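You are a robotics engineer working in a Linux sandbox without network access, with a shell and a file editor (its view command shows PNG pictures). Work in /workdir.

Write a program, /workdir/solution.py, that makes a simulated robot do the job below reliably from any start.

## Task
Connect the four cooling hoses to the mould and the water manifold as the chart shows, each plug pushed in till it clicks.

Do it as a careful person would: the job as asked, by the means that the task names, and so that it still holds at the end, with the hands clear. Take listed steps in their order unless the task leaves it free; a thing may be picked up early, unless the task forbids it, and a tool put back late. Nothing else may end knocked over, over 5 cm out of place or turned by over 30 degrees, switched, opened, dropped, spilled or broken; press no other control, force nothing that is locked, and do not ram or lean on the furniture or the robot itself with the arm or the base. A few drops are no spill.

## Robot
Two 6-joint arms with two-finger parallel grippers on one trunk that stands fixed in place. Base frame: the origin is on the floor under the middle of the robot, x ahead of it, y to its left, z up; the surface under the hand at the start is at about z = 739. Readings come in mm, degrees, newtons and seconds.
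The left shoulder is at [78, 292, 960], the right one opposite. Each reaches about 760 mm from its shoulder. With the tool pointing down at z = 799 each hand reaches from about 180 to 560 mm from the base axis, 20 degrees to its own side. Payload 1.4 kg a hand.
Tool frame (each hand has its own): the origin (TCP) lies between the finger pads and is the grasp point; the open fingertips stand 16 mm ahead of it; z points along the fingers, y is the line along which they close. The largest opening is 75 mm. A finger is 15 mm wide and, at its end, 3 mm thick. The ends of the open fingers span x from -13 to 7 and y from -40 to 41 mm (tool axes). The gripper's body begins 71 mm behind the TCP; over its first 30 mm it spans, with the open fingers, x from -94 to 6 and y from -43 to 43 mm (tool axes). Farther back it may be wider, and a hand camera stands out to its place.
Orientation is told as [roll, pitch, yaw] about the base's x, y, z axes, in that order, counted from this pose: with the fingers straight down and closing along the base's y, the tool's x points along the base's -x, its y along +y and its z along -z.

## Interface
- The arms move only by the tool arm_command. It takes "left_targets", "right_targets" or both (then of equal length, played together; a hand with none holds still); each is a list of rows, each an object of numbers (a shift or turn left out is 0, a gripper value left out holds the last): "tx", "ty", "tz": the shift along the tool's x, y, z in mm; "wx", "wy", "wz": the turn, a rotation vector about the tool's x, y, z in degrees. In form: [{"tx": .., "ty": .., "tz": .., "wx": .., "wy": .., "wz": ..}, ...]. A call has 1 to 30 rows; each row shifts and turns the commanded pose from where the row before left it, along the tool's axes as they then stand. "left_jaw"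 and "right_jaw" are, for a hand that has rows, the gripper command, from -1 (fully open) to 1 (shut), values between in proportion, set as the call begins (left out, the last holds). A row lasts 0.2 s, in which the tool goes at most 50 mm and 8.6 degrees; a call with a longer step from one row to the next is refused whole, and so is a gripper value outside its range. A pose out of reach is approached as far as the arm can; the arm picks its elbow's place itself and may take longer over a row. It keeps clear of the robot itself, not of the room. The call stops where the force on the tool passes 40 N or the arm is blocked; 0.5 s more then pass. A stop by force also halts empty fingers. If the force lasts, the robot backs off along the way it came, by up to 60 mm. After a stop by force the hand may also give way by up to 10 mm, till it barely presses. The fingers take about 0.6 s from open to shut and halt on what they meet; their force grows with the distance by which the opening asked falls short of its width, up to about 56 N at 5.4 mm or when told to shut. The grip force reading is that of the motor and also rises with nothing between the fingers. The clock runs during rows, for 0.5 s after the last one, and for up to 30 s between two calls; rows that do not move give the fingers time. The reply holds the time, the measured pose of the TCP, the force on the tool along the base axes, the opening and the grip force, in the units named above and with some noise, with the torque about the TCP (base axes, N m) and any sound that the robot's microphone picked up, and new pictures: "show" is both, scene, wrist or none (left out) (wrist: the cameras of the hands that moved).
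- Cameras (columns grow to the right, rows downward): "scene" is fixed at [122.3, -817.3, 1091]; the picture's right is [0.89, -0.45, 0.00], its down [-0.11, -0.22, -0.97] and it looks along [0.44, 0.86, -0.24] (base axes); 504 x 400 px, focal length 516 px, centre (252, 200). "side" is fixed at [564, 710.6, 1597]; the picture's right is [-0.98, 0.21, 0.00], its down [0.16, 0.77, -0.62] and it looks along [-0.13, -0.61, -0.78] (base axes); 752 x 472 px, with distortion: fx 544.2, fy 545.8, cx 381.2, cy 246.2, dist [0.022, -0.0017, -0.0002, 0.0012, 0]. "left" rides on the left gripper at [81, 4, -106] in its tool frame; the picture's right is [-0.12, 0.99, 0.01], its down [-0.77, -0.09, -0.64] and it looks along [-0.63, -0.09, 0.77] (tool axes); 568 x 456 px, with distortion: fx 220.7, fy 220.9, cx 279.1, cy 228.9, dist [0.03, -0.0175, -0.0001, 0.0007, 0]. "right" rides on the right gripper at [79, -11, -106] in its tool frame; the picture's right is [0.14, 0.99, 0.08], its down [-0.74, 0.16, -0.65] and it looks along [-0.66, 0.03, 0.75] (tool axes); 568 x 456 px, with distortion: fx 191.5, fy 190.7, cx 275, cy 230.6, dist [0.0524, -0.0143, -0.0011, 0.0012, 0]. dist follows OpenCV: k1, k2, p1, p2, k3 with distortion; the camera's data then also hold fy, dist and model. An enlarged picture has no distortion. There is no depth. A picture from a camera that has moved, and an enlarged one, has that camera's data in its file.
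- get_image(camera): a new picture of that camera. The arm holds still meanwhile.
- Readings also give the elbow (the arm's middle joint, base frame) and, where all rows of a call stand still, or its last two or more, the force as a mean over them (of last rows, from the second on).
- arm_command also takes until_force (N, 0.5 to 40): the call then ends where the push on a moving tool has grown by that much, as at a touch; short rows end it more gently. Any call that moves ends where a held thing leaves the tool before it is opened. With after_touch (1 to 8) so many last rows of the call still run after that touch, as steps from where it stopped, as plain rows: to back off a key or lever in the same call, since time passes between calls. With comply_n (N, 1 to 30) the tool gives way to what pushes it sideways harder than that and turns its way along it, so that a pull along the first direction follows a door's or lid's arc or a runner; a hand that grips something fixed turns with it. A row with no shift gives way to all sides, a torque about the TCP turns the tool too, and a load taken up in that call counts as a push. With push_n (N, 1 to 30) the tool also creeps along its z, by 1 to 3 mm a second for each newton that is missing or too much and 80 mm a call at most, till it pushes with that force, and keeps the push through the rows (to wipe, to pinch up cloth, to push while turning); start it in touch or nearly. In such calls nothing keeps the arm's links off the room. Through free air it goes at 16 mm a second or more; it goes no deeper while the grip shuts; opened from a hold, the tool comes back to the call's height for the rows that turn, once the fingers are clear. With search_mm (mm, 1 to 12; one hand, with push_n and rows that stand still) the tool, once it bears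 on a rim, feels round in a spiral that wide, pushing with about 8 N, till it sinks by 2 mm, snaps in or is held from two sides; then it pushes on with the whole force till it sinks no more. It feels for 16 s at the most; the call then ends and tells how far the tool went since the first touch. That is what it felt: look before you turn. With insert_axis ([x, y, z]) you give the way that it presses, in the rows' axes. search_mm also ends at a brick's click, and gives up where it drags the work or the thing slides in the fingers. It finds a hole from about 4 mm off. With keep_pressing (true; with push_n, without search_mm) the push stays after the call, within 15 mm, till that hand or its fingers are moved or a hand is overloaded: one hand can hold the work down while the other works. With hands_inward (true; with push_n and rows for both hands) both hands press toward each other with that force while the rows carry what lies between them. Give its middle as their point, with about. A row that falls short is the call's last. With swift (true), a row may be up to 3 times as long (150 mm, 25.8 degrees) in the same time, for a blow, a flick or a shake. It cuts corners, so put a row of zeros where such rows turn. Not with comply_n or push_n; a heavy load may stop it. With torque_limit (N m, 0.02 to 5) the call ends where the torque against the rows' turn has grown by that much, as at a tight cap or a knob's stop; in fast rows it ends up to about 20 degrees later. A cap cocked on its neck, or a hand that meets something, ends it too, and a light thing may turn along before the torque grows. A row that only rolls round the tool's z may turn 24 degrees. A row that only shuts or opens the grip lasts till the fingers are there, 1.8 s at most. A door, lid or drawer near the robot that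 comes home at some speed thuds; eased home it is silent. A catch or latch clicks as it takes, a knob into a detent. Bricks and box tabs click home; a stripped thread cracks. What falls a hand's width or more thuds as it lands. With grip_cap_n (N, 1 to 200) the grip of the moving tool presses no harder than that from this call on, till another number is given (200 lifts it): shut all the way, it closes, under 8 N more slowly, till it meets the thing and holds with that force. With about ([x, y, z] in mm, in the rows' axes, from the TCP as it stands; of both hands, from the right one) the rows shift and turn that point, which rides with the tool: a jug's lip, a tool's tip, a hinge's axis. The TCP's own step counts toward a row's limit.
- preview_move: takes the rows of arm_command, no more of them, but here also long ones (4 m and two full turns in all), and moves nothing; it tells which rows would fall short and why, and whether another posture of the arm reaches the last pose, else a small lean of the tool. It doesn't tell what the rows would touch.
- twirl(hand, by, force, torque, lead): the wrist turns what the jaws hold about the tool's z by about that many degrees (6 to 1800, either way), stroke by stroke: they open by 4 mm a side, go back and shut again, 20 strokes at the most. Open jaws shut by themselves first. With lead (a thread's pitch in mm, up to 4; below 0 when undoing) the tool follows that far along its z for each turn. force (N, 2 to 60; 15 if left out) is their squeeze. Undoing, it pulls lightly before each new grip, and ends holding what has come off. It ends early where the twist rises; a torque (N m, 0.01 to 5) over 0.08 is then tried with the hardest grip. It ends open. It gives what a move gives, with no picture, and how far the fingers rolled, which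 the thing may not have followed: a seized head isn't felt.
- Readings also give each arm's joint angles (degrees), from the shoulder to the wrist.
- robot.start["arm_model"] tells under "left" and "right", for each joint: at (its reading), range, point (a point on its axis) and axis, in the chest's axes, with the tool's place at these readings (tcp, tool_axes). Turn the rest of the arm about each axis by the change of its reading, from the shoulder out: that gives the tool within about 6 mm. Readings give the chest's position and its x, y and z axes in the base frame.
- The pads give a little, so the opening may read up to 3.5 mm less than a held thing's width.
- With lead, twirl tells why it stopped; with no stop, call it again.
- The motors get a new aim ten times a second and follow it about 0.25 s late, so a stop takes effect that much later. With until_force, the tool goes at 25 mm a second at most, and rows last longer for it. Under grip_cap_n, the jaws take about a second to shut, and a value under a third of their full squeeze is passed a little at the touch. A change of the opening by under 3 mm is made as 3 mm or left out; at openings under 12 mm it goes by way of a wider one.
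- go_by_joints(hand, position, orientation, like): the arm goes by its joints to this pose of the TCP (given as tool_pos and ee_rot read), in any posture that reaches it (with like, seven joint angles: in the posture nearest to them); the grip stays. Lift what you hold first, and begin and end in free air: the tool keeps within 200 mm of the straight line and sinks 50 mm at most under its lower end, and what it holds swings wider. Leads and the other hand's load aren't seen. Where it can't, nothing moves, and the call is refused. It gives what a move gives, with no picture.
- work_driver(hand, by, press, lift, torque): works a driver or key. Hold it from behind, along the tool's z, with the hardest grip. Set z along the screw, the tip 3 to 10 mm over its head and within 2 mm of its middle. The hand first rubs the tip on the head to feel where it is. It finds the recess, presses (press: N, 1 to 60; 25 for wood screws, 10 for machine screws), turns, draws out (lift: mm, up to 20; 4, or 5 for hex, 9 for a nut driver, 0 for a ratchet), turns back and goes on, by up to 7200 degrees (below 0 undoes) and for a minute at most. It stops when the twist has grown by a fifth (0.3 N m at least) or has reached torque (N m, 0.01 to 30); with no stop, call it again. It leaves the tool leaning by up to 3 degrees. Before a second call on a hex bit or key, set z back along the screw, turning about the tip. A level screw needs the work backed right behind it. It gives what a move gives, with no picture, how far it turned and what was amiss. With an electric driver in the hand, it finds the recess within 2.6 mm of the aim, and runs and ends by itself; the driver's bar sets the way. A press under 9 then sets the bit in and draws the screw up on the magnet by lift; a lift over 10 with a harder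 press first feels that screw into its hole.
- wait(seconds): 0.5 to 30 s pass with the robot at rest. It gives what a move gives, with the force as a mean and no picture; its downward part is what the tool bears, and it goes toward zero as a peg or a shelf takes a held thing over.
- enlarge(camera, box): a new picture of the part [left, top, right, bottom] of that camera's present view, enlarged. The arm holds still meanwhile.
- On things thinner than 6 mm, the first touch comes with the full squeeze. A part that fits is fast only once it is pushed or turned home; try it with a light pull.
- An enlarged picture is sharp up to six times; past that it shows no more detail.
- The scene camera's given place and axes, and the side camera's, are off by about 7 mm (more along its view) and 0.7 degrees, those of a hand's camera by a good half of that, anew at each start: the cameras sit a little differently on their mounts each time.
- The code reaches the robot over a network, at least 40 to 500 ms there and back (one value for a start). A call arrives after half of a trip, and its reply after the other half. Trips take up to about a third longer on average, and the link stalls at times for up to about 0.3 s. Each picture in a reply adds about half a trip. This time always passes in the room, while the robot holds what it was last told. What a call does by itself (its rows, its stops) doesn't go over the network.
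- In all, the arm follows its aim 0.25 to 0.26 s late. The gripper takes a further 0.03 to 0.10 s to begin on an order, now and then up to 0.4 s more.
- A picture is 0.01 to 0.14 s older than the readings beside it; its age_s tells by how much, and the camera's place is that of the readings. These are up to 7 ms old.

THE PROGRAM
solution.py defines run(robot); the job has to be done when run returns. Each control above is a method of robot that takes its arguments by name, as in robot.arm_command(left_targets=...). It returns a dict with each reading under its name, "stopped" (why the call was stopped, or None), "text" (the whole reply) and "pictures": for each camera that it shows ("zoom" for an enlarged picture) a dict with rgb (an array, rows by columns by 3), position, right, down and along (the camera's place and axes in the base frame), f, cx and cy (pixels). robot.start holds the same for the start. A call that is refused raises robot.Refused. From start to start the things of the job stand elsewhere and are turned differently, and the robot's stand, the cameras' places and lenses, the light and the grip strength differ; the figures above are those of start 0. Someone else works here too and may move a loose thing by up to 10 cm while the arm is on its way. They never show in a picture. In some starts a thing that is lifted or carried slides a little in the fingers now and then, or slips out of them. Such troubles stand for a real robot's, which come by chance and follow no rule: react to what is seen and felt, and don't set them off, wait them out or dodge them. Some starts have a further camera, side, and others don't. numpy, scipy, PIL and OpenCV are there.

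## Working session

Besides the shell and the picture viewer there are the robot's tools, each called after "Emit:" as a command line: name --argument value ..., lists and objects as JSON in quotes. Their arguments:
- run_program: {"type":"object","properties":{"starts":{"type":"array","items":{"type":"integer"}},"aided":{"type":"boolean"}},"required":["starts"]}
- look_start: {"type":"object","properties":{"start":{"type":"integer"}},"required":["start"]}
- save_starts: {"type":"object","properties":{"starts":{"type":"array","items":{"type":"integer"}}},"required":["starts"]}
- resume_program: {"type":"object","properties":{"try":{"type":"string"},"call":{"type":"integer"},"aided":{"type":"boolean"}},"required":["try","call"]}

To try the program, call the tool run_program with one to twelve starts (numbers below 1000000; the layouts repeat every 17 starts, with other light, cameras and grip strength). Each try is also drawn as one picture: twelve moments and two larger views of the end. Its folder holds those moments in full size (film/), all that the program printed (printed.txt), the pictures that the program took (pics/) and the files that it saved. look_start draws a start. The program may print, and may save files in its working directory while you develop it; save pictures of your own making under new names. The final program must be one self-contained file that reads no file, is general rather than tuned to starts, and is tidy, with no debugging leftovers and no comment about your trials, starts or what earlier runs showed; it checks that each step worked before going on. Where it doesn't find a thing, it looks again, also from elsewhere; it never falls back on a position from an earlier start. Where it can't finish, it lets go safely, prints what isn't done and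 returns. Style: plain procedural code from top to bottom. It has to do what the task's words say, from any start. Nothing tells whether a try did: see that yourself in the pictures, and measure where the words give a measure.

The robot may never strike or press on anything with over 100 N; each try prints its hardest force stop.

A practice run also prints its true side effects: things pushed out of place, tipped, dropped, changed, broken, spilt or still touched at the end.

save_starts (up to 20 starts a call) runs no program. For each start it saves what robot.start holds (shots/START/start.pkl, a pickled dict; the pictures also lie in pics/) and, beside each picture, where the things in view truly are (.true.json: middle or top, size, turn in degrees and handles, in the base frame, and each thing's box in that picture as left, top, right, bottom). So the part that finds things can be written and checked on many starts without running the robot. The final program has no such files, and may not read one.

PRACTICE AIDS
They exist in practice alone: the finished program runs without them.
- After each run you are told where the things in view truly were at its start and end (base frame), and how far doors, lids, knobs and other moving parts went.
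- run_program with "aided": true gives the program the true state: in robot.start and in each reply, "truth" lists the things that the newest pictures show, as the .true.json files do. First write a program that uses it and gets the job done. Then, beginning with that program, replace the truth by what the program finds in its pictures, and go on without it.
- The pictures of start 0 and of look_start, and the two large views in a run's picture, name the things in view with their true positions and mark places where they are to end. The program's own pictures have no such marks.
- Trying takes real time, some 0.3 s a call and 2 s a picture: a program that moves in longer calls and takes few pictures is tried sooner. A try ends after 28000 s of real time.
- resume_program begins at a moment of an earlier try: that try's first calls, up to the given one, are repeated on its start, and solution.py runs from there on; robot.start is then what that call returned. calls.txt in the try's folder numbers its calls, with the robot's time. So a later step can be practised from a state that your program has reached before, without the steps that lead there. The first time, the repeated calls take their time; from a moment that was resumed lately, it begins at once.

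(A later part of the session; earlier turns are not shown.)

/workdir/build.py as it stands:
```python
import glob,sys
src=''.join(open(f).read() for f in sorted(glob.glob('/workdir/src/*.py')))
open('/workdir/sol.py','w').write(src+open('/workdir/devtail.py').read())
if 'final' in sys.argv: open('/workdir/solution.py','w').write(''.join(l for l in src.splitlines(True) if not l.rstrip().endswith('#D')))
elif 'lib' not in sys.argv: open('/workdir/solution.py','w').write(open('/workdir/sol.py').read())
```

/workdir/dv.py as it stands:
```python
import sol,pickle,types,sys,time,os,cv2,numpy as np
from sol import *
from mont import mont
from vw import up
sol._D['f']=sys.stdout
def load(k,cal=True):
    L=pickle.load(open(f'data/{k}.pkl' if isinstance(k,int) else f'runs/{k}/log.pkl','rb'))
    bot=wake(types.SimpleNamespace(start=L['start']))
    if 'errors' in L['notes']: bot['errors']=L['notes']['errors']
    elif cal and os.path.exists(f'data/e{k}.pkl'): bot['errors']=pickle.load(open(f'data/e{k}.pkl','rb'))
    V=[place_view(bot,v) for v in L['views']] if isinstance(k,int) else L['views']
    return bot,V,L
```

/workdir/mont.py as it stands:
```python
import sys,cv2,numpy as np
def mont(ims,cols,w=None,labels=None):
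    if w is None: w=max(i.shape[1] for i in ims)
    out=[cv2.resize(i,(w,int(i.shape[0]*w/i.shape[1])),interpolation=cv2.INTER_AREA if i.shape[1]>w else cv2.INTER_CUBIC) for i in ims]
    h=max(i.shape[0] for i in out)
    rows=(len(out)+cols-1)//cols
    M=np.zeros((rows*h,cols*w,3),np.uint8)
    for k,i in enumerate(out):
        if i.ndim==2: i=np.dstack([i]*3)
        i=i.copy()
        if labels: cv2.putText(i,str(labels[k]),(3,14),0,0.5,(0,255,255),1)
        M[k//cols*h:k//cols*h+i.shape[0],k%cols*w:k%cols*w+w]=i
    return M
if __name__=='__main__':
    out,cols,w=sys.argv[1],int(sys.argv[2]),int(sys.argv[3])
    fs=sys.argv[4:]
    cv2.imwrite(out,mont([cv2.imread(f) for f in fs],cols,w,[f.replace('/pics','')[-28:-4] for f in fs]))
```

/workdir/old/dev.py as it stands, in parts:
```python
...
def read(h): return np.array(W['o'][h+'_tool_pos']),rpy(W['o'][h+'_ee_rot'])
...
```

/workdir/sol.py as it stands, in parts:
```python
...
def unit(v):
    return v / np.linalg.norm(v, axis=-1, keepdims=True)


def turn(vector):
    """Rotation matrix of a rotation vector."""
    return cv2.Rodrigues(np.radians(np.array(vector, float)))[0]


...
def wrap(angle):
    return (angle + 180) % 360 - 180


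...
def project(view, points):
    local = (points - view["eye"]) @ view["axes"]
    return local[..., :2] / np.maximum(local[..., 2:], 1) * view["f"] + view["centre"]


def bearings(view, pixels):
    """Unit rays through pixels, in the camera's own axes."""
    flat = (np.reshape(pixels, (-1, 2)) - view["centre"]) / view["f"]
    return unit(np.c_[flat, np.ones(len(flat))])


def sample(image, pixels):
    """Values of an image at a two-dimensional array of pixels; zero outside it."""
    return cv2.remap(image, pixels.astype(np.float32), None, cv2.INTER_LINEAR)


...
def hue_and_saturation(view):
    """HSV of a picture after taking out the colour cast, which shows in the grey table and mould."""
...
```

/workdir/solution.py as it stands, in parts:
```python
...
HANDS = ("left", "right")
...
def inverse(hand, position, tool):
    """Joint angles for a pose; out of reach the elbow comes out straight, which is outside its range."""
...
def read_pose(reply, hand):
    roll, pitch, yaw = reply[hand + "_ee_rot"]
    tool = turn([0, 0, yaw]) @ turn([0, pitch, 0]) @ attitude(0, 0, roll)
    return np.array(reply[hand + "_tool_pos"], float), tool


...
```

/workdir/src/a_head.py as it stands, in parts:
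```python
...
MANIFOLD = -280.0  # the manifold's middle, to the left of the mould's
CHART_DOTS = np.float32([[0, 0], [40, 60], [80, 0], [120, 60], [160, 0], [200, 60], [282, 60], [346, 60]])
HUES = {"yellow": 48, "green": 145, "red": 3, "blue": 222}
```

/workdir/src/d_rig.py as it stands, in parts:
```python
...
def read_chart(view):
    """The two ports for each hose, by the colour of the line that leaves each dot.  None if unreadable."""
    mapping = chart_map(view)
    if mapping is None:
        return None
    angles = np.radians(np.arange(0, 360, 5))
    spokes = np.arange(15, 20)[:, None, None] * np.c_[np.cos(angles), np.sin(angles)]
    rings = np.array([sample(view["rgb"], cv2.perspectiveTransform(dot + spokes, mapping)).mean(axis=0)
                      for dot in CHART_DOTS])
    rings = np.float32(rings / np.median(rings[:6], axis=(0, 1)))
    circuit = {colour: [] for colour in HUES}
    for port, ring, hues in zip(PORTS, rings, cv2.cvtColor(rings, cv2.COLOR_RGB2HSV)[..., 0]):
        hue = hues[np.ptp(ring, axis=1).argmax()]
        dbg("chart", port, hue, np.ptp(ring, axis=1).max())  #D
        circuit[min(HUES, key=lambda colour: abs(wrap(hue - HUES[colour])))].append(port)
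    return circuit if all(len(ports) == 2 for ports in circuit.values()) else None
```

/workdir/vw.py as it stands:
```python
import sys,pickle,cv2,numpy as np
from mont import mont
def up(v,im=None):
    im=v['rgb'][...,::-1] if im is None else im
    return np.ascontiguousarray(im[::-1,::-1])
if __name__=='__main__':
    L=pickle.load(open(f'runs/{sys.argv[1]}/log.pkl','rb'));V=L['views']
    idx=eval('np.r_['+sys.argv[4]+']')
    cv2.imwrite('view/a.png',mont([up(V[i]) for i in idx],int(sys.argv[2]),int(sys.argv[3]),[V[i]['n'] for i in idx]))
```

View /workdir/view/a.png

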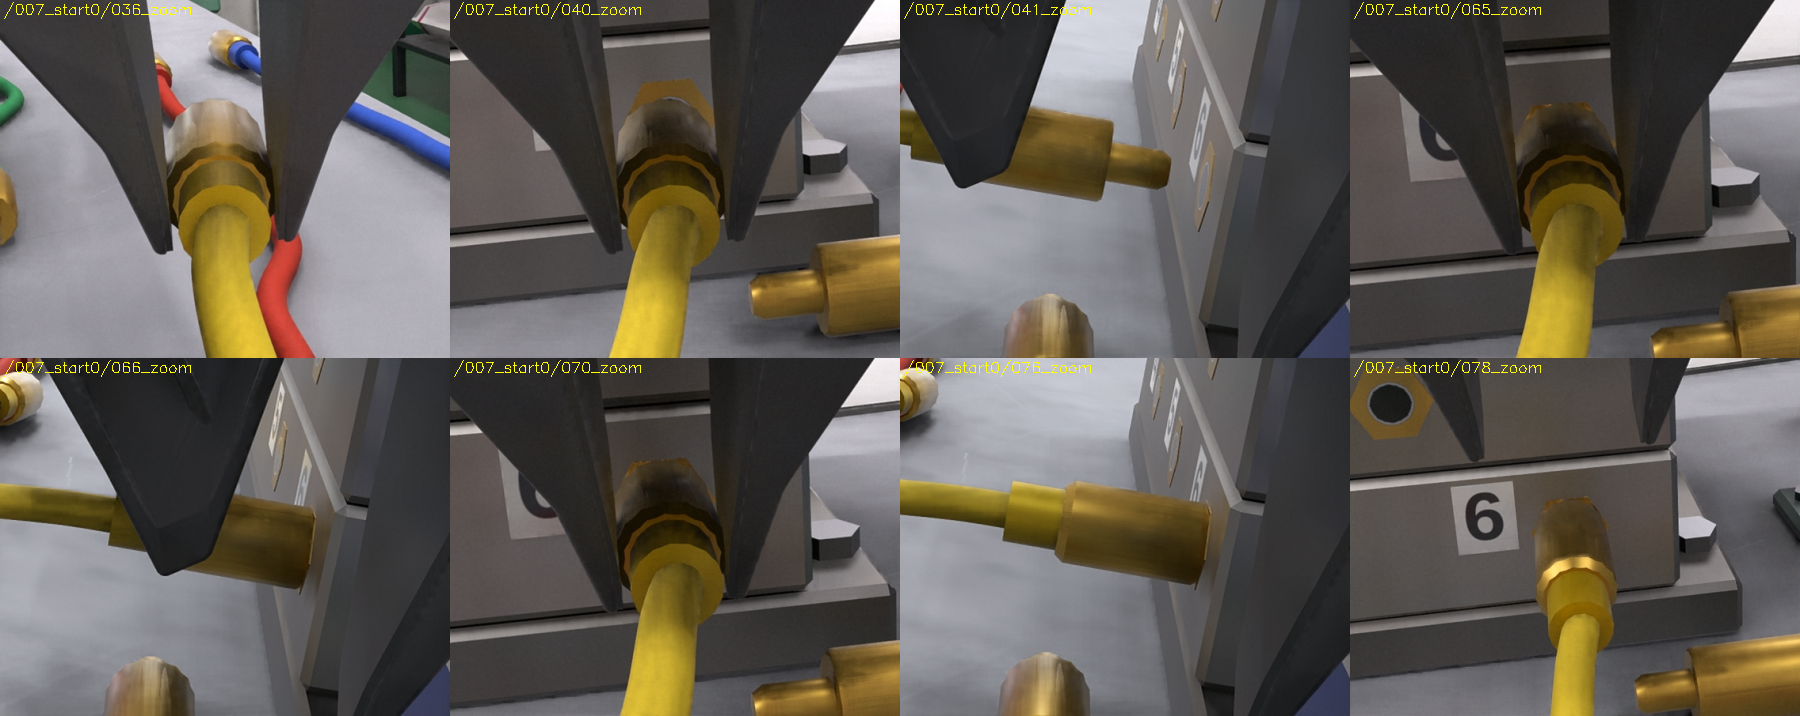

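```bash
cd /workdir && python3 - <<'E'
from dv import *
for k in range(17):
    bot,V,L=load(k);rig=pickle.load(open(f'data/r{k}.pkl','rb'));out=[]
    for v in (V[40],V[42]):
        hsv=hue_and_saturation(v)
        Y,X=np.meshgrid(np.arange(400,-500,-1.),np.arange(-12,-205,-1.))
        px=project(v,rig['origin']+np.dstack([X,Y,0*X+5])@rig['axes'].T)
        a=cv2.remap(hsv,px.astype(np.float32),None,cv2.INTER_NEAREST)
        warm=((a[...,1]>.35)&(a[...,0]>22)&(a[...,0]<75)).astype(np.uint8)
        thick=cv2.morphologyEx(warm,cv2.MORPH_OPEN,cv2.getStructuringElement(cv2.MORPH_ELLIPSE,(17,17)))>0
        thin=(warm>0)&~(cv2.dilate(thick.astype(np.uint8),np.ones((35,35)))>0)&(a[...,1]>.5)
        f=lambda m,c=0,s=1:np.percentile(wrap(a[m][:,c]-120)+120 if c==0 else a[m][:,c]*s,[10,50,90]).round().astype(int) if m.sum()>50 else '-'
        o=a[...,1]>.4;h=a[...,0]
        out=['brass',f(thick),f(thick,1,100),'yel',f(thin),f(thin,1,100),'r',f(o&((h<22)|(h>320))),'g',f(o&(h>90)&(h<180)),f((a[...,1]>.3)&(h>90)&(h<180),1,100),'b',f(o&(h>190)&(h<270))]
        if v is V[40] or k%3==0: print(k,*out)
E
```

```text
0 brass [39 41 46] [52 65 72] yel [47 48 49] [56 68 72] r [5 6 6] g [137 138 139] [37 52 57] b [224 225 226]
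0 brass [39 41 42] [56 66 71] yel [48 48 49] [56 68 72] r [5 6 6] g [137 139 140] [38 53 56] b [225 225 225]
1 brass [36 39 45] [50 60 67] yel [48 50 50] [56 72 78] r [6 7 8] g [134 140 141] [38 54 59] b [226 227 228]
2 brass [36 38 45] [51 64 72] yel [45 46 47] [61 77 82] r [-1 -1  0] g [131 133 134] [42 63 65] b [222 222 223]
3 brass [36 39 44] [55 67 73] yel [39 48 49] [55 69 79] r [4 5 5] g [134 138 138] [39 58 61] b [224 225 226]
3 brass [37 39 42] [53 64 69] yel [46 48 49] [56 71 76] r [3 5 5] g [134 138 139] [37 55 59] b [225 225 227]
4 brass [41 43 47] [53 64 74] yel [46 49 50] [59 77 82] r [6 7 8] g [138 140 141] [36 56 62] b [226 226 228]
5 brass [36 40 49] [49 63 73] yel [39 47 49] [53 63 72] r [5 6 7] g [134 138 139] [38 54 60] b [224 225 227]
6 brass [42 45 50] [49 63 74] yel [49 50 51] [55 69 75] r [ 9 10 10] g - - b [227 227 229]
6 brass [42 45 50] [48 62 69] yel [49 50 51] [55 68 74] r [ 8  9 10] g [139 141 142] [35 51 55] b [227 228 229]
7 brass [37 40 45] [49 59 67] yel [40 50 51] [53 67 73] r [5 8 9] g [136 140 141] [36 52 57] b [225 226 228]
8 brass [36 39 44] [49 62 67] yel [43 45 46] [55 72 76] r [-3 -3 -2] g [130 131 132] [36 54 59] b [221 221 223]
9 brass [32 35 42] [52 59 72] yel [33 43 45] [54 71 74] r [-2 -1  8] g [128 131 133] [36 51 56] b [221 222 224]
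9 brass [33 35 38] [48 57 61] yel [32 43 45] [56 69 71] r [-2 -2  4] g [127 131 132] [36 50 54] b [221 222 223]
10 brass [38 40 46] [47 58 65] yel [44 46 47] [56 67 71] r [-1  0  1] g [132 133 134] [35 50 55] b [221 222 224]
11 brass [41 44 46] [50 61 68] yel [40 46 47] [54 64 69] r [0 1 7] g [133 135 140] [36 51 55] b [222 223 225]
12 brass [39 41 46] [50 63 69] yel [44 45 45] [55 69 75] r [-2 -2 -1] g [129 130 132] [37 54 58] b [221 221 223]
12 brass [39 41 44] [52 63 68] yel [41 44 45] [54 65 73] r [-3 -2 -1] g [129 131 133] [39 55 59] b [220 221 223]
13 brass [37 39 44] [52 65 71] yel [50 51 51] [59 82 88] r [ 9 10 10] g [133 140 141] [40 60 65] b [226 226 227]
14 brass [37 39 46] [45 54 61] yel [47 49 50] [54 68 73] r [6 7 7] g [137 140 141] [36 51 55] b [226 226 227]
15 brass [40 42 48] [52 64 72] yel [42 50 51] [57 75 86] r [ 8  9 10] g [139 142 143] [40 59 63] b [226 227 228]
15 brass [39 42 46] [51 62 69] yel [49 50 51] [59 82 85] r [7 9 9] g [138 141 142] [37 56 62] b [226 228 229]
16 brass [38 40 43] [53 63 69] yel [46 47 48] [59 73 76] r [2 3 3] g [134 136 137] [39 56 60] b [223 224 225]
```

```bash
cd /workdir && cat >> src/a_head.py <<'E'

# Points on a plug's outline: (distance behind its tip, radius, angle round the rim from the side toward the tip).
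SLEEVE = [(back, 6.5, 0) for back in (47, 50, 52, 54, 55)] + [(56, 6.5, angle) for angle in (-10, -20, -30, -38)]
BARREL = [(back, 9, 0) for back in range(15, 42, 3)] + [(13, 9, angle) for angle in (35, 42, 49)]
NIPPLE = [(back, 4, 0) for back in (3, 4.5, 6, 7.5, 9)] + [(0, 3, angle) for angle in (55, 70, 85)]
HALF_OUTLINE = np.array(SLEEVE + BARREL + NIPPLE, float)
OUTLINE = np.vstack([HALF_OUTLINE, HALF_OUTLINE * [1, 1, -1] + [0, 0, 180]])
ON_SLEEVE = OUTLINE[:, 0] > 45
E
cat > src/e_plug.py <<'E'


# ---------------------------------------------------------------- seeing the hoses and plugs

def colour_maps(view):
    """How much of each hose colour each pixel has.  Brass counts as yellow."""
    if "maps" not in view:
        rgb = cv2.GaussianBlur(view["rgb"].astype(np.float32), (0, 0), 0.7) + 4
        pixels = rgb[::4, ::4].reshape(-1, 3)
        grey = pixels[(np.ptp(pixels, axis=1) < 0.27 * pixels.max(axis=1)) & (pixels.min(axis=1) > 55)]
        cast = np.median(grey / grey.mean(axis=1, keepdims=True), axis=0) if len(grey) > 200 else np.float32(1)
        hue, saturation, _ = cv2.split(cv2.cvtColor(rgb / cast, cv2.COLOR_RGB2HSV))
        strength = np.clip((saturation - 0.2) / 0.3, 0, 1)
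        view["maps"] = {colour: strength * (np.abs(wrap(hue - middle)) < width) for colour, (middle, width) in HUES.items()}
    return view["maps"]


def outline(view, tips, axes, size):
    """Points on the outlines of plugs as a camera sees them, and the outward directions there."""
    tips, axes = np.reshape(tips, (-1, 1, 3)), np.reshape(axes, (-1, 1, 3))
    middles = tips - size * OUTLINE[:, :1] * axes
    sight = unit(middles - view["eye"])
    side = unit(np.cross(axes, sight))
    along, round_rim = np.cross(sight, side), np.cross(axes, side)
    tilt = np.sum(along * round_rim, axis=-1, keepdims=True)
    cosine, sine = np.cos(np.radians(OUTLINE[:, 2:])), np.sin(np.radians(OUTLINE[:, 2:]))
    points = middles + size * OUTLINE[:, 1:2] * (cosine * side + sine * np.sign(tilt) * round_rim)
    return points, unit(cosine * (np.abs(tilt) + 1e-6) * side + sine * along)


def shades(view, colour, points):
    """How much the points near outlines show of what belongs there: the hose's colour or brass."""
    maps, pixels = colour_maps(view), project(view, points)
    return np.where(ON_SLEEVE, sample(maps[colour], pixels), sample(maps["yellow"], pixels))


def contrast(view, colour, tips, axes, size, band=1.5):
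    """For each outline point, from -1 to 1, how well the picture bears out a plug's edge there."""
    points, outward = outline(view, tips, axes, size)
    return shades(view, colour, points - band * outward) - shades(view, colour, points + band * outward)


def find_edges(view, plug, size, reach):
    """The edges within reach of a plug's outline, as normals of planes through the camera, scaled by their trust."""
    points, outward = outline(view, plug["tip"], plug["axis"], size)
    steps = np.arange(-reach - 1, reach + 1.01, 0.2)[:, None]
    profile = shades(view, plug["colour"], points + steps[..., None] * outward)
    drop = np.maximum(profile[:-10] - profile[10:], 0)
    middle = steps[5:-5]
    peak = middle[(drop * (1 - 0.3 * np.abs(middle) / reach)).argmax(axis=0), 0]
    near = drop ** 2 * (np.abs(middle - peak) < 1.5) + 1e-9
    edges = points[0] + outward[0] * ((near * middle).sum(axis=0) / near.sum(axis=0))[:, None]
    sight = unit(edges - view["eye"])
    normals = unit(outward[0] - sight * np.sum(sight * outward[0], axis=1, keepdims=True))
    return normals * np.clip(2.5 * drop.max(axis=0) - 0.6, 0, 1)[:, None] * view.get("trusted", 1)


def fit_plug(views, plug, size, expectation):
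    """Move a plug till its outline lies on the edges in the pictures.  expectation gives further residuals."""
    def posed(x):
        return dict(plug, tip=x[:3], axis=unit(x[3:6]))

    def misses(x, planes):
        gaps = [np.sum((outline(view, x[:3], unit(x[3:6]), size)[0][0] - view["eye"]) * normals, axis=1)
                + blur * np.linalg.norm(normals, axis=1) for view, normals, blur in zip(views, planes, x[6:])]
        return np.r_[np.tanh(np.concatenate(gaps) / (0.5 * reach)), np.linalg.norm(x[3:6]) - 30, x[6:] / 0.3,
                     expectation(posed(x))]

    x = np.r_[plug["tip"], 30 * plug["axis"], np.zeros(len(views))]
    for reach in (5, 4, 3, 2, 2):
        planes = [find_edges(view, posed(x), size, reach) for view in views]
        x = least_squares(misses, x, args=(planes,), method="lm", max_nfev=60).x
    scores = [contrast(view, plug["colour"], x[:3], unit(x[3:6]), size).mean() for view in views]
    return dict(posed(x), scores=scores)


def on_table(rig, view, pixels, height):
    rays = bearings(view, pixels) @ view["axes"].T
    return view["eye"] + rays * (rig["origin"][2] + height - view["eye"][2]) / np.minimum(rays[:, 2:], -0.01)


def lying(rig):
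    """The expectation for a loose plug: most likely flat on the table."""
    def expectation(plug):
        height = plug["tip"][2] - 28 * plug["axis"][2] - rig["origin"][2] - 9 * rig["size"]
        return [np.arcsinh(height / 2), min(height + 2, 0), plug["axis"][2] / 0.15]
    return expectation


def middle_of(plug):
    return plug["tip"] - 28 * plug["axis"]


def loose_plugs(rig, view):
    """The plugs that lie loose in a picture: thick brass patches that have a plug's outline."""
    thickness = cv2.distanceTransform(ndimage.binary_fill_holes(colour_maps(view)["yellow"] > 0.3).astype(np.uint8)
                                      & (cv2.blur(colour_maps(view)["yellow"], (9, 9)) > 0.1), cv2.DIST_L2, 5)
    rows, columns = np.nonzero((thickness > 2) & (thickness == ndimage.maximum_filter(thickness, 5)))
    spots = on_table(rig, view, np.c_[columns, rows], 9 * rig["size"])
    radii = thickness[rows, columns] * ((spots - view["eye"]) @ view["axes"][:, 2]) / view["f"]
    turns = [(turn([0, 0, yaw]), [ahead, aside, 0]) for yaw in range(0, 360, 8)
             for ahead in range(19, 38, 3) for aside in (-3, 0, 3)]
    shifts, axes = np.array([[frame @ shift, frame[:, 0]] for frame, shift in turns]).transpose(1, 0, 2)
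    tried, plugs = [], []
    for i in np.argsort(-radii):
        spot = spots[i]
        if radii[i] < 6.3 or any(np.linalg.norm(spot - other) < 12 for other in tried) or not on_bench(rig, spot, -30):
            continue
        tried.append(spot)
        scores = np.array([contrast(view, colour, spot + shifts, axes, rig["size"], 2.2).mean(axis=1) for colour in HUES])
        colour, best = np.unravel_index(scores.argmax(), scores.shape)
        opposite = np.where(axes @ axes[best] < 0, scores[colour], -1).argmax()
        fits = [fit_plug([view], {"colour": list(HUES)[colour], "tip": spot + shifts[k], "axis": axes[k]},
                         rig["size"], lying(rig)) for k in (best, opposite) if scores[colour, k] > 0.3]
        plugs += [dict(plug, view=view) for plug in fits if plug["scores"][0] > 0.3]
    return distinct(plugs)


def distinct(plugs):
    """The best of each group of sightings of one plug."""
    kept = []
    for plug in sorted(plugs, key=lambda plug: -plug["scores"][0]):
        if all(np.linalg.norm((middle_of(plug) - middle_of(other))[:2]) > (30 if plug["colour"] == other["colour"] else 14)
               for other in kept):
            kept.append(plug)
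    return kept
E
cat >> src/d_rig.py <<'E'


def in_rig(rig, points):
    return (points - rig["origin"]) @ rig["axes"]


def from_rig(rig, points):
    return rig["origin"] + np.asarray(points, float) @ rig["axes"].T


def clearance(rig, points):
    """Distance of each point from the mould and the manifold, below zero inside them."""
    local, gaps = in_rig(rig, points), []
    for left, low, high in BLOCKS:
        outside = np.maximum(rig["size"] * np.array(low) - (local - [0, left, 0]),
                             local - [0, left, 0] - rig["size"] * np.array(high))
        gaps.append(np.linalg.norm(np.maximum(outside, 0), axis=-1) + np.minimum(outside.max(axis=-1), 0))
    return np.min(gaps, axis=0)


def on_bench(rig, points, margin):
    """Whether points lie over the free part of the table, by a margin inside its edges."""
    local = in_rig(rig, points)[..., :2]
    inside = np.all((local > np.add(BENCH[0], margin)) & (local < np.subtract(BENCH[1], margin)), axis=-1)
    return inside & (clearance(rig, points) > max(margin, 1))
E
python3 - <<'E'
s=open('/workdir/src/a_head.py').read()
s=s.replace('HUES = {"yellow": 48, "green": 145, "red": 3, "blue": 222}','''HUES = {"green": (137, 35), "yellow": (48, 25), "red": (0, 23), "blue": (224, 35)}  # middle, half width
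# Blocks of the mould and the manifold in the rig's axes: (shift to the left, low corner, high corner).
BLOCKS = [(0, (0, -125, -50), (130, 125, 96)), (0, (-4, -144, -50), (134, 144, 14)), (0, (-4, -144, 96), (134, 144, 110)),
          (0, (12, -135, 96), (120, 135, 120)), (MANIFOLD, (0, -68, -50), (120, 68, 92)),
          (MANIFOLD, (-4, -92, -50), (60, 92, 6))]
BENCH = (-215, -720), (170, 640)''')
open('/workdir/src/a_head.py','w').write(s)
s=open('/workdir/src/d_rig.py').read().replace("hue - HUES[colour])","hue - HUES[colour][0])")
open('/workdir/src/d_rig.py','w').write(s)
E
cat >> dv.py <<'E'
def truth_plugs(T):
    out=[]
    for t in T or []:
        if 'plug' in t['name']: out.append((t['name'].split()[0],np.array(t['centre'],float)))
    return out
def draw(v,p,size,im=None,crop=42,W=150):
    c=project(v,middle_of(p));r=crop*v['f']/((middle_of(p)-v['eye'])@v['axes'][:,2]);z=W/2/r
    im=cv2.warpAffine(v['rgb'][...,::-1],np.float32([[z,0,W/2-z*c[0]],[0,z,W/2-z*c[1]]]),(W,W),flags=cv2.INTER_CUBIC)
    for u in project(v,outline(v,p['tip'],p['axis'],size)[0][0]): cv2.circle(im,tuple((((u-c)*z+W/2)*16).astype(int)),10,(255,0,255),-1,16,4)
    return up(v,im)
E
cat > c3.py <<'E'
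from dv import *
ims=[];lab=[]
for k in range(17):
    bot,V,L=load(k);rig=pickle.load(open(f'data/r{k}.pkl','rb'));t=time.time()
    P=distinct([p for v in V[40:44] for p in loose_plugs(rig,v)])
    T={(c,tuple(x.round(-1))):x for v in V[40:44] for c,x in truth_plugs(v['truth'])}
    E=[];bad=[]
    for p in P:
        e=min([middle_of(p)-x for (c,_),x in T.items() if c==p['colour']],key=np.linalg.norm)
        good=np.linalg.norm(e)<35
        (E if good else bad).append([*e,p['scores'][0],in_rig(rig,middle_of(p))[2]-9*rig['size']])
        if not good or p['scores'][0]<0.7: ims.append(draw(p['view'],p,rig['size']));lab.append(f"{k} {p['colour'][0]} {p['scores'][0]:.2f}")
    E=np.array(E);print(k,round(time.time()-t),len(E),E[:,:3].mean(0),E[:,:3].std(0),(E[:,3]*100).astype(int),E[:,4].mean().round(1),[round(float(b[3]),2) for b in bad])
cv2.imwrite('view/a.png',mont(ims,10,150,lab))
E
python3 build.py lib; python3 c3.py
```

```text
0 6 8 [-8.6 -4.5 -2.2] [4.4 1.6 0.2] [98 96 95 93 92 91 91 87] -0.6 [0.31]
1 8 8 [-8.2 -4.7 -8.2] [1.1 1.  0.5] [96 93 93 93 89 86 86 84] -0.8 [0.32]
2 8 8 [-9.4 -3.8 -3.8] [5.2 1.9 0.4] [98 97 96 96 95 94 93 93] -0.7 [0.42, 0.34]
3 9 9 [-10.   -2.1  -2. ] [11.6  7.7  0.4] [96 96 95 95 91 91 85 80 56] -0.6 [0.4, 0.36]
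4 8 8 [-4.9  4.1 -9.9] [2.5 0.7 0.3] [96 95 94 89 89 84 80 67] -0.6 [0.56, 0.4, 0.33]
5 8 8 [ 4.2  3.9 -5.3] [2.2 0.4 0.3] [93 91 91 91 86 85 85 79] -0.8 [0.56]
6 8 8 [-9.6 -3.7 -8. ] [3.5 1.3 0.2] [96 95 93 92 91 90 85 85] -0.6 [0.55]
7 6 8 [ -7.  -14.7  -6.2] [10.3  1.8  0.5] [96 91 87 84 78 68 68 67] -1.0 []
8 6 8 [-12.7   3.9  -6. ] [3.5 1.4 0.2] [96 95 92 92 86 81 79 71] -0.5 [0.52]
9 10 8 [ 2.3  6.1 -8. ] [2.2 1.7 0.3] [92 91 86 86 86 78 64 62] -0.9 [0.53, 0.44, 0.38, 0.32]
10 6 8 [-7.1 -4.4 -6.6] [1.8 1.9 0.2] [91 87 86 85 81 74 71 65] -0.8 [0.45, 0.34, 0.3]
11 5 8 [-5.7 -2.7 -9.9] [0.6 1.3 0.4] [97 96 93 92 89 89 81 79] -0.7 [0.46]
12 6 8 [-11.5  -2.   -6.2] [0.9 1.  1.3] [98 96 95 92 91 90 86 66] -0.7 [0.45]
13 6 8 [-8.6 -0.7 -2.7] [1.3 0.8 0.4] [98 98 97 97 97 96 93 92] -0.6 [0.5, 0.49, 0.33, 0.32]
14 6 8 [-10.9  16.5  -4.1] [10.6  1.8  0.3] [87 86 86 85 85 84 71 67] -1.0 [0.58]
15 8 8 [-4.3 -3.8 -6.9] [2.4 2.1 0.9] [99 95 93 92 91 87 84 79] -0.6 [0.43, 0.36, 0.36, 0.35, 0.32]
16 6 8 [-2.6  1.  -9.2] [2.9 0.9 0.5] [99 98 97 95 93 93 89 87] -0.7 []
```

View /workdir/view/a.png

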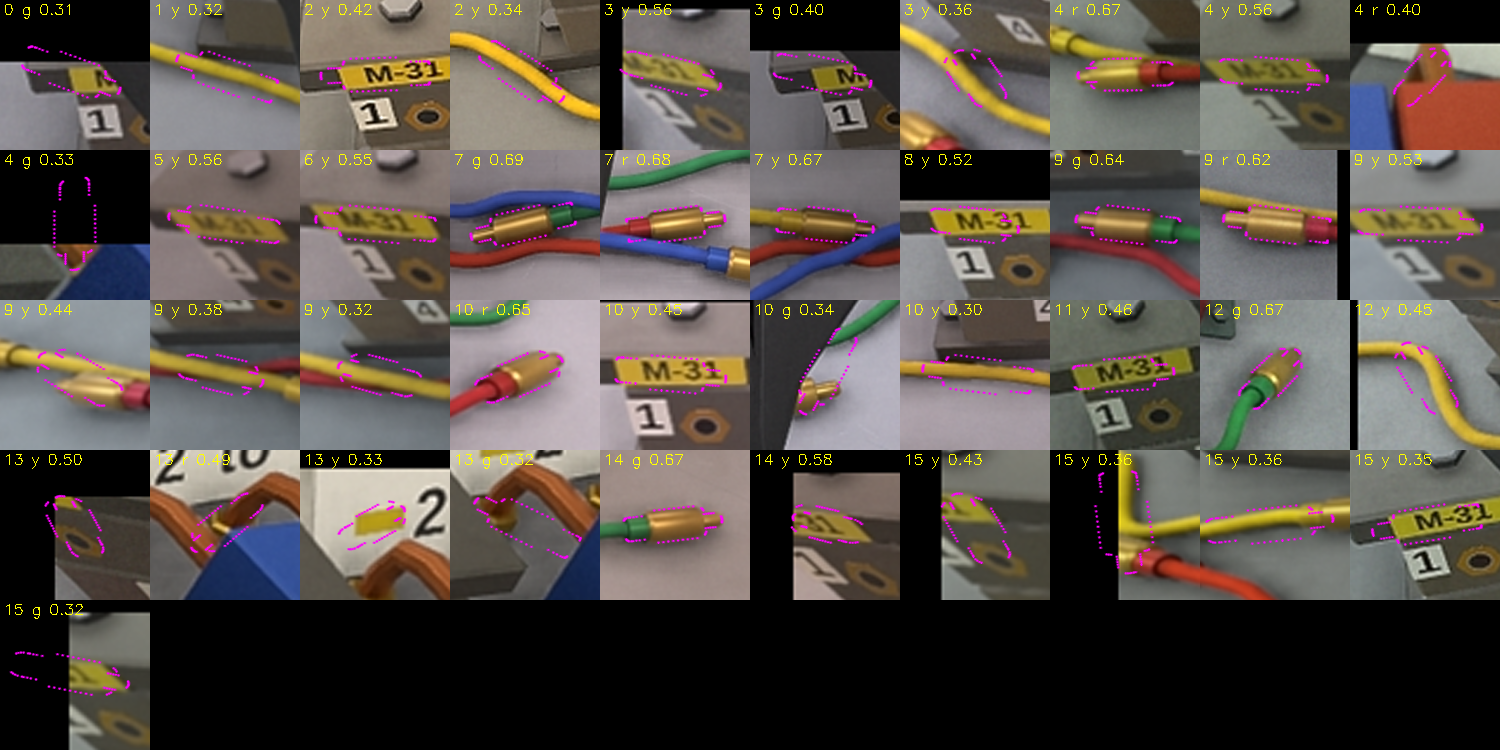

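```bash
cd /workdir && cat > c4.py <<'E'
from dv import *
for k in eval(sys.argv[1]):
    bot,V,L=load(k);rig=pickle.load(open(f'data/r{k}.pkl','rb'))
    P=[p for p in distinct([p for v in V[40:44:2] for p in loose_plugs(rig,v)]) if p['scores'][0]>0.65][:6]
    R=[]
    for p in P:
        vs=[v for v in V[:44] if v['f']/np.linalg.norm(v['eye']-p['tip'])>0.9 and abs(unit(v['eye']-p['tip'])@p['axis'])<.8 and contrast(v,p['colour'],p['tip'],p['axis'],rig['size'],3).mean()>0.55]
        x=np.r_[p['tip'],30*p['axis'],rig['size'],0]
        for reach in (4,3,2):
            pl=[find_edges(v,dict(p,tip=x[:3],axis=unit(x[3:6])),x[6],reach) for v in vs]
            f=lambda x:np.r_[np.tanh(np.concatenate([np.sum((outline(v,x[:3],unit(x[3:6]),x[6])[0][0]-v['eye'])*n,1)+x[7]*np.linalg.norm(n,axis=1) for v,n in zip(vs,pl)])),np.linalg.norm(x[3:6])-30]
            x=least_squares(f,x,method='lm').x
        R.append([len(vs),x[6]*100,x[7],in_rig(rig,x[:3]-28*unit(x[3:6]))[2]-9*x[6],np.degrees(unit(x[3:6])[2]),f(x).std()*10])
    R=np.array(R);print(k,round(rig['size']*100,1),np.median(R,0),R[:,1],R[:,3])
E
export OMP_NUM_THREADS=1; python3 c4.py 'range(0,9)' > /tmp/a & OMP_NUM_THREADS=1 python3 c4.py 'range(9,17)' >/tmp/b; wait; cat /tmp/a /tmp/b
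```

```text
0 104.6 [  5.  101.1   0.1   0.7  -0.2   3.8] [101.8 102.7 100.8 101.4 100.8 100. ] [ 1.3  0.7  1.3  0.6 -0.1  0.3]
1 102.2 [ 9.  99.1 -0.   2.3 -0.3  4. ] [ 99.3  99.6  98.3  98.9  98.5 100.1] [2.8 0.9 0.7 3.  2.9 1.8]
2 102.1 [ 7.5 98.   0.1  1.2 -0.7  4.2] [97.5 99.1 99.3 92.  96.9 98.5] [ 2.   1.3  1.1  5.1  0.5 -0.6]
3 102.8 [ 7.5 99.4  0.1  0.4 -0.3  4.4] [100.3  99.4  99.5  99.2  98.4 100. ] [ 1.8  0.5 -0.2  1.5  0.3 -0.3]
4 99.0 [ 9.  95.9  0.2  0.8 -0.4  4.4] [94.4 94.6 96.3 95.6 96.3 97. ] [ 3.5  1.6 -1.1  0.5  0.6  1.1]
5 98.1 [ 8.  94.8  0.   1.  -0.6  4.5] [95.1 94.8 94.7 97.2 93.3 94.7] [ 1.4  1.1  0.9  0.8  1.9 -1.4]
6 103.1 [ 6.5 99.8  0.   0.7 -0.3  4.2] [ 99.9 101.7  99.4  99.8 101.1  99.6] [ 3.4  1.1  0.4  2.  -0.5  0.3]
7 97.0 [ 6.5 94.  -0.2  1.9 -1.2  4.4] [94.3 94.  94.  92.2 95.2 93.1] [ 2.1  1.3  1.6 -1.3  2.4 10.9]
8 97.9 [ 6.5 94.6  0.   1.3 -0.3  4.3] [95.2 94.7 94.1 95.2 94.6 92.1] [ 1.8  0.6  2.3  2.3  0.7 -1. ]
9 104.3 [  7.  100.5  -0.1  -0.   -0.3   5.2] [100.5 100.3 100.5 101.4  99.8] [ 2.5  1.7 -0.3 -0.  -0.4]
10 105.6 [  5.  101.6  -0.2   0.5  -1.    4.2] [101.6 100.3 102.  101.5  99.7 102.3] [ 1.9  0.6  1.  -0.4  0.4 -3.8]
11 100.7 [ 7.  98.1 -0.1  2.2 -1.3  4.3] [98.5 98.1 98.2 96.2 98.9 97.6] [3.6 1.9 2.5 0.5 2.6 1.3]
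12 102.4 [ 7.5 99.2 -0.   1.7 -0.4  3.7] [99.7 99.8 98.7 99.2 99.1 97.6] [3.3 2.2 1.7 1.7 0.7 0.3]
13 97.3 [ 6.  94.2  0.2  1.3 -0.6  4.1] [95.1 94.1 94.4 94.1 91.9 94.3] [ 2.5  2.4  1.4  0.4  1.2 -0.7]
14 100.4 [ 7.  97.1 -0.3  0.3 -0.4  4.5] [98.2 96.2 98.6 97.5 95.7 96.7] [ 0.4  0.2  0.   1.8  0.3 -2.5]
15 104.1 [  6.  100.2   0.2   1.1  -0.3   4.2] [102.3  99.5 100.1 101.5 100.3  98.6] [2.  2.1 0.1 0.4 1.4 0.8]
16 99.3 [ 9.5 96.3  0.   2.2 -0.2  4.1] [96.8 97.  96.  96.  96.5 95.7] [ 3.2  3.6  2.6  0.9  1.7 -1.1]
```

```bash
cd /workdir && python3 - <<'E'
from dv import *
for k in (0,1,2,5,9,14):
    bot,V,L=load(k)
    for h in HANDS[:1+(k==0)]:
        Q=np.array([inverse(h,*c[h]) for c,o in L['trace']]);M=np.array([inverse(h,*read_pose(o,h)) for c,o in L['trace']])
        d=np.diff(Q,axis=0);lag=(Q-M)[1:]
        out=[]
        for j in range(6):
            m=abs(d[:,j])>2;A=np.c_[np.ones(m.sum()),np.sign(d[m,j])];x=np.linalg.lstsq(A,lag[m,j],rcond=None)[0];out.append([*x,(lag[m,j]-A@x).std()])
        o=(np.array(out).T*100).round().astype(int);print(k,h,'bias',o[0],'band',o[1],'res',o[2], 'creep',(100*abs(np.array([v['q'] for v in V[1+2*(h=='right'):40:4]])-M[:10]).mean(0)).round())
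E
tail -25 runs/005_start0/solution.py | cut -c1-200; tail -12 runs/005_start0/printed.txt | cut -c1-160
```

```text
0 left bias [ -4  24 -22  11   5 -10] band [ 9 15 26 30 21 17] res [19 23 26 21 18 14] creep [ 7. 13. 10. 10. 12.  6.]
0 right bias [  0  10 -13  -3   1  -3] band [-1 18 10 16  9 20] res [23 18 23 26 23 21] creep [2. 5. 8. 8. 5. 4.]
1 left bias [  8  11 -16   3   8  10] band [ 9 22 22 16 15 27] res [20 19 19 17 14 19] creep [3. 4. 6. 8. 5. 3.]
2 left bias [ -4   7 -15  12  -4  -4] band [ 5 31 30 13 24 16] res [21 26 31 26 19 22] creep [3. 4. 7. 8. 4. 6.]
5 left bias [ 1  5 -9  0 -2  3] band [ 8 24 20  7 14 11] res [16 24 27 21 14 16] creep [4. 4. 6. 6. 7. 4.]
9 left bias [-4  7 -8  3  3  7] band [ 5 26 24 14 11 25] res [11 17 16 13 10 21] creep [5. 3. 6. 4. 7. 6.]
14 left bias [  4  14 -16  -5   5  -9] band [-4 22 19 18 18 22] res [18 22 29 22 20 28] creep [5. 6. 5. 6. 6. 8.]
    move(L,c+[0,0,35],[0,0,-15],jaw=1,still=3);look(L,true(L)[0]-[0,0,10],30,'tip')
    move(Rr,[395,-150,830],[0,-30,80]);look(Rr,[350,120,860],130,'cam')
    g=c-10*d+[0,0,7]
    move(L,g+[0,0,60],[0,PI,yaw],jaw=jaw(32))
    look(L,c,50,'hover')
    move(L,g+[0,0,15],[0,PI,yaw],step=10)
    for z in (0,-3,-6,-9): move(L,g+[0,0,z],[0,PI,yaw],still=2)
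    move(L,g+[0,0,1],[0,PI,yaw],still=2)
    look(L,c,35,'down')
    move(L,g+[0,0,1],[0,PI,yaw],jaw=1,still=4)
    move(L,g+[0,0,50],[0,PI,yaw],step=10)
    look(L,true(L)[0],35,'up')
    P=W['ports'][5];M=rv([0,0,-4.3]);n=M[:,0];R=rpy([0,PI,-4.3])
    t=lambda x,y=0,z=0:P+M@[-40-x,y,7+z]
    move(L,t(25)+[0,0,15],R,step=10)
    move(L,t(10),R,step=5,still=2)
    q=ik(L,t(10),R)
    rng=np.random.default_rng(0)
    for amp,hold,N in((0,1,1),(1,1,12),(2,1,12),(1,2,8),(.7,2,8)):
        for rep in range(4):
            q1=q+np.array([.6,.6,-.6,.8,.8,.8])*(-1)**rep
            Q=[q1]*3
            for i in range(N): Q+=[q+amp*np.array([.6,.9,.9,.8,.8,.8])*(1-.75*i/N)*(-1)**i]*hold
            qgo(L,Q+[q,q],'#');say('dither',amp,hold,N,qtrue(L)-q,true(L)[0]-t(10))
    look(L,true(L)[0],35,'pre');look(L,true(L)[0],110,'pre');look(Rr,true(L)[0],70,'pre')
```

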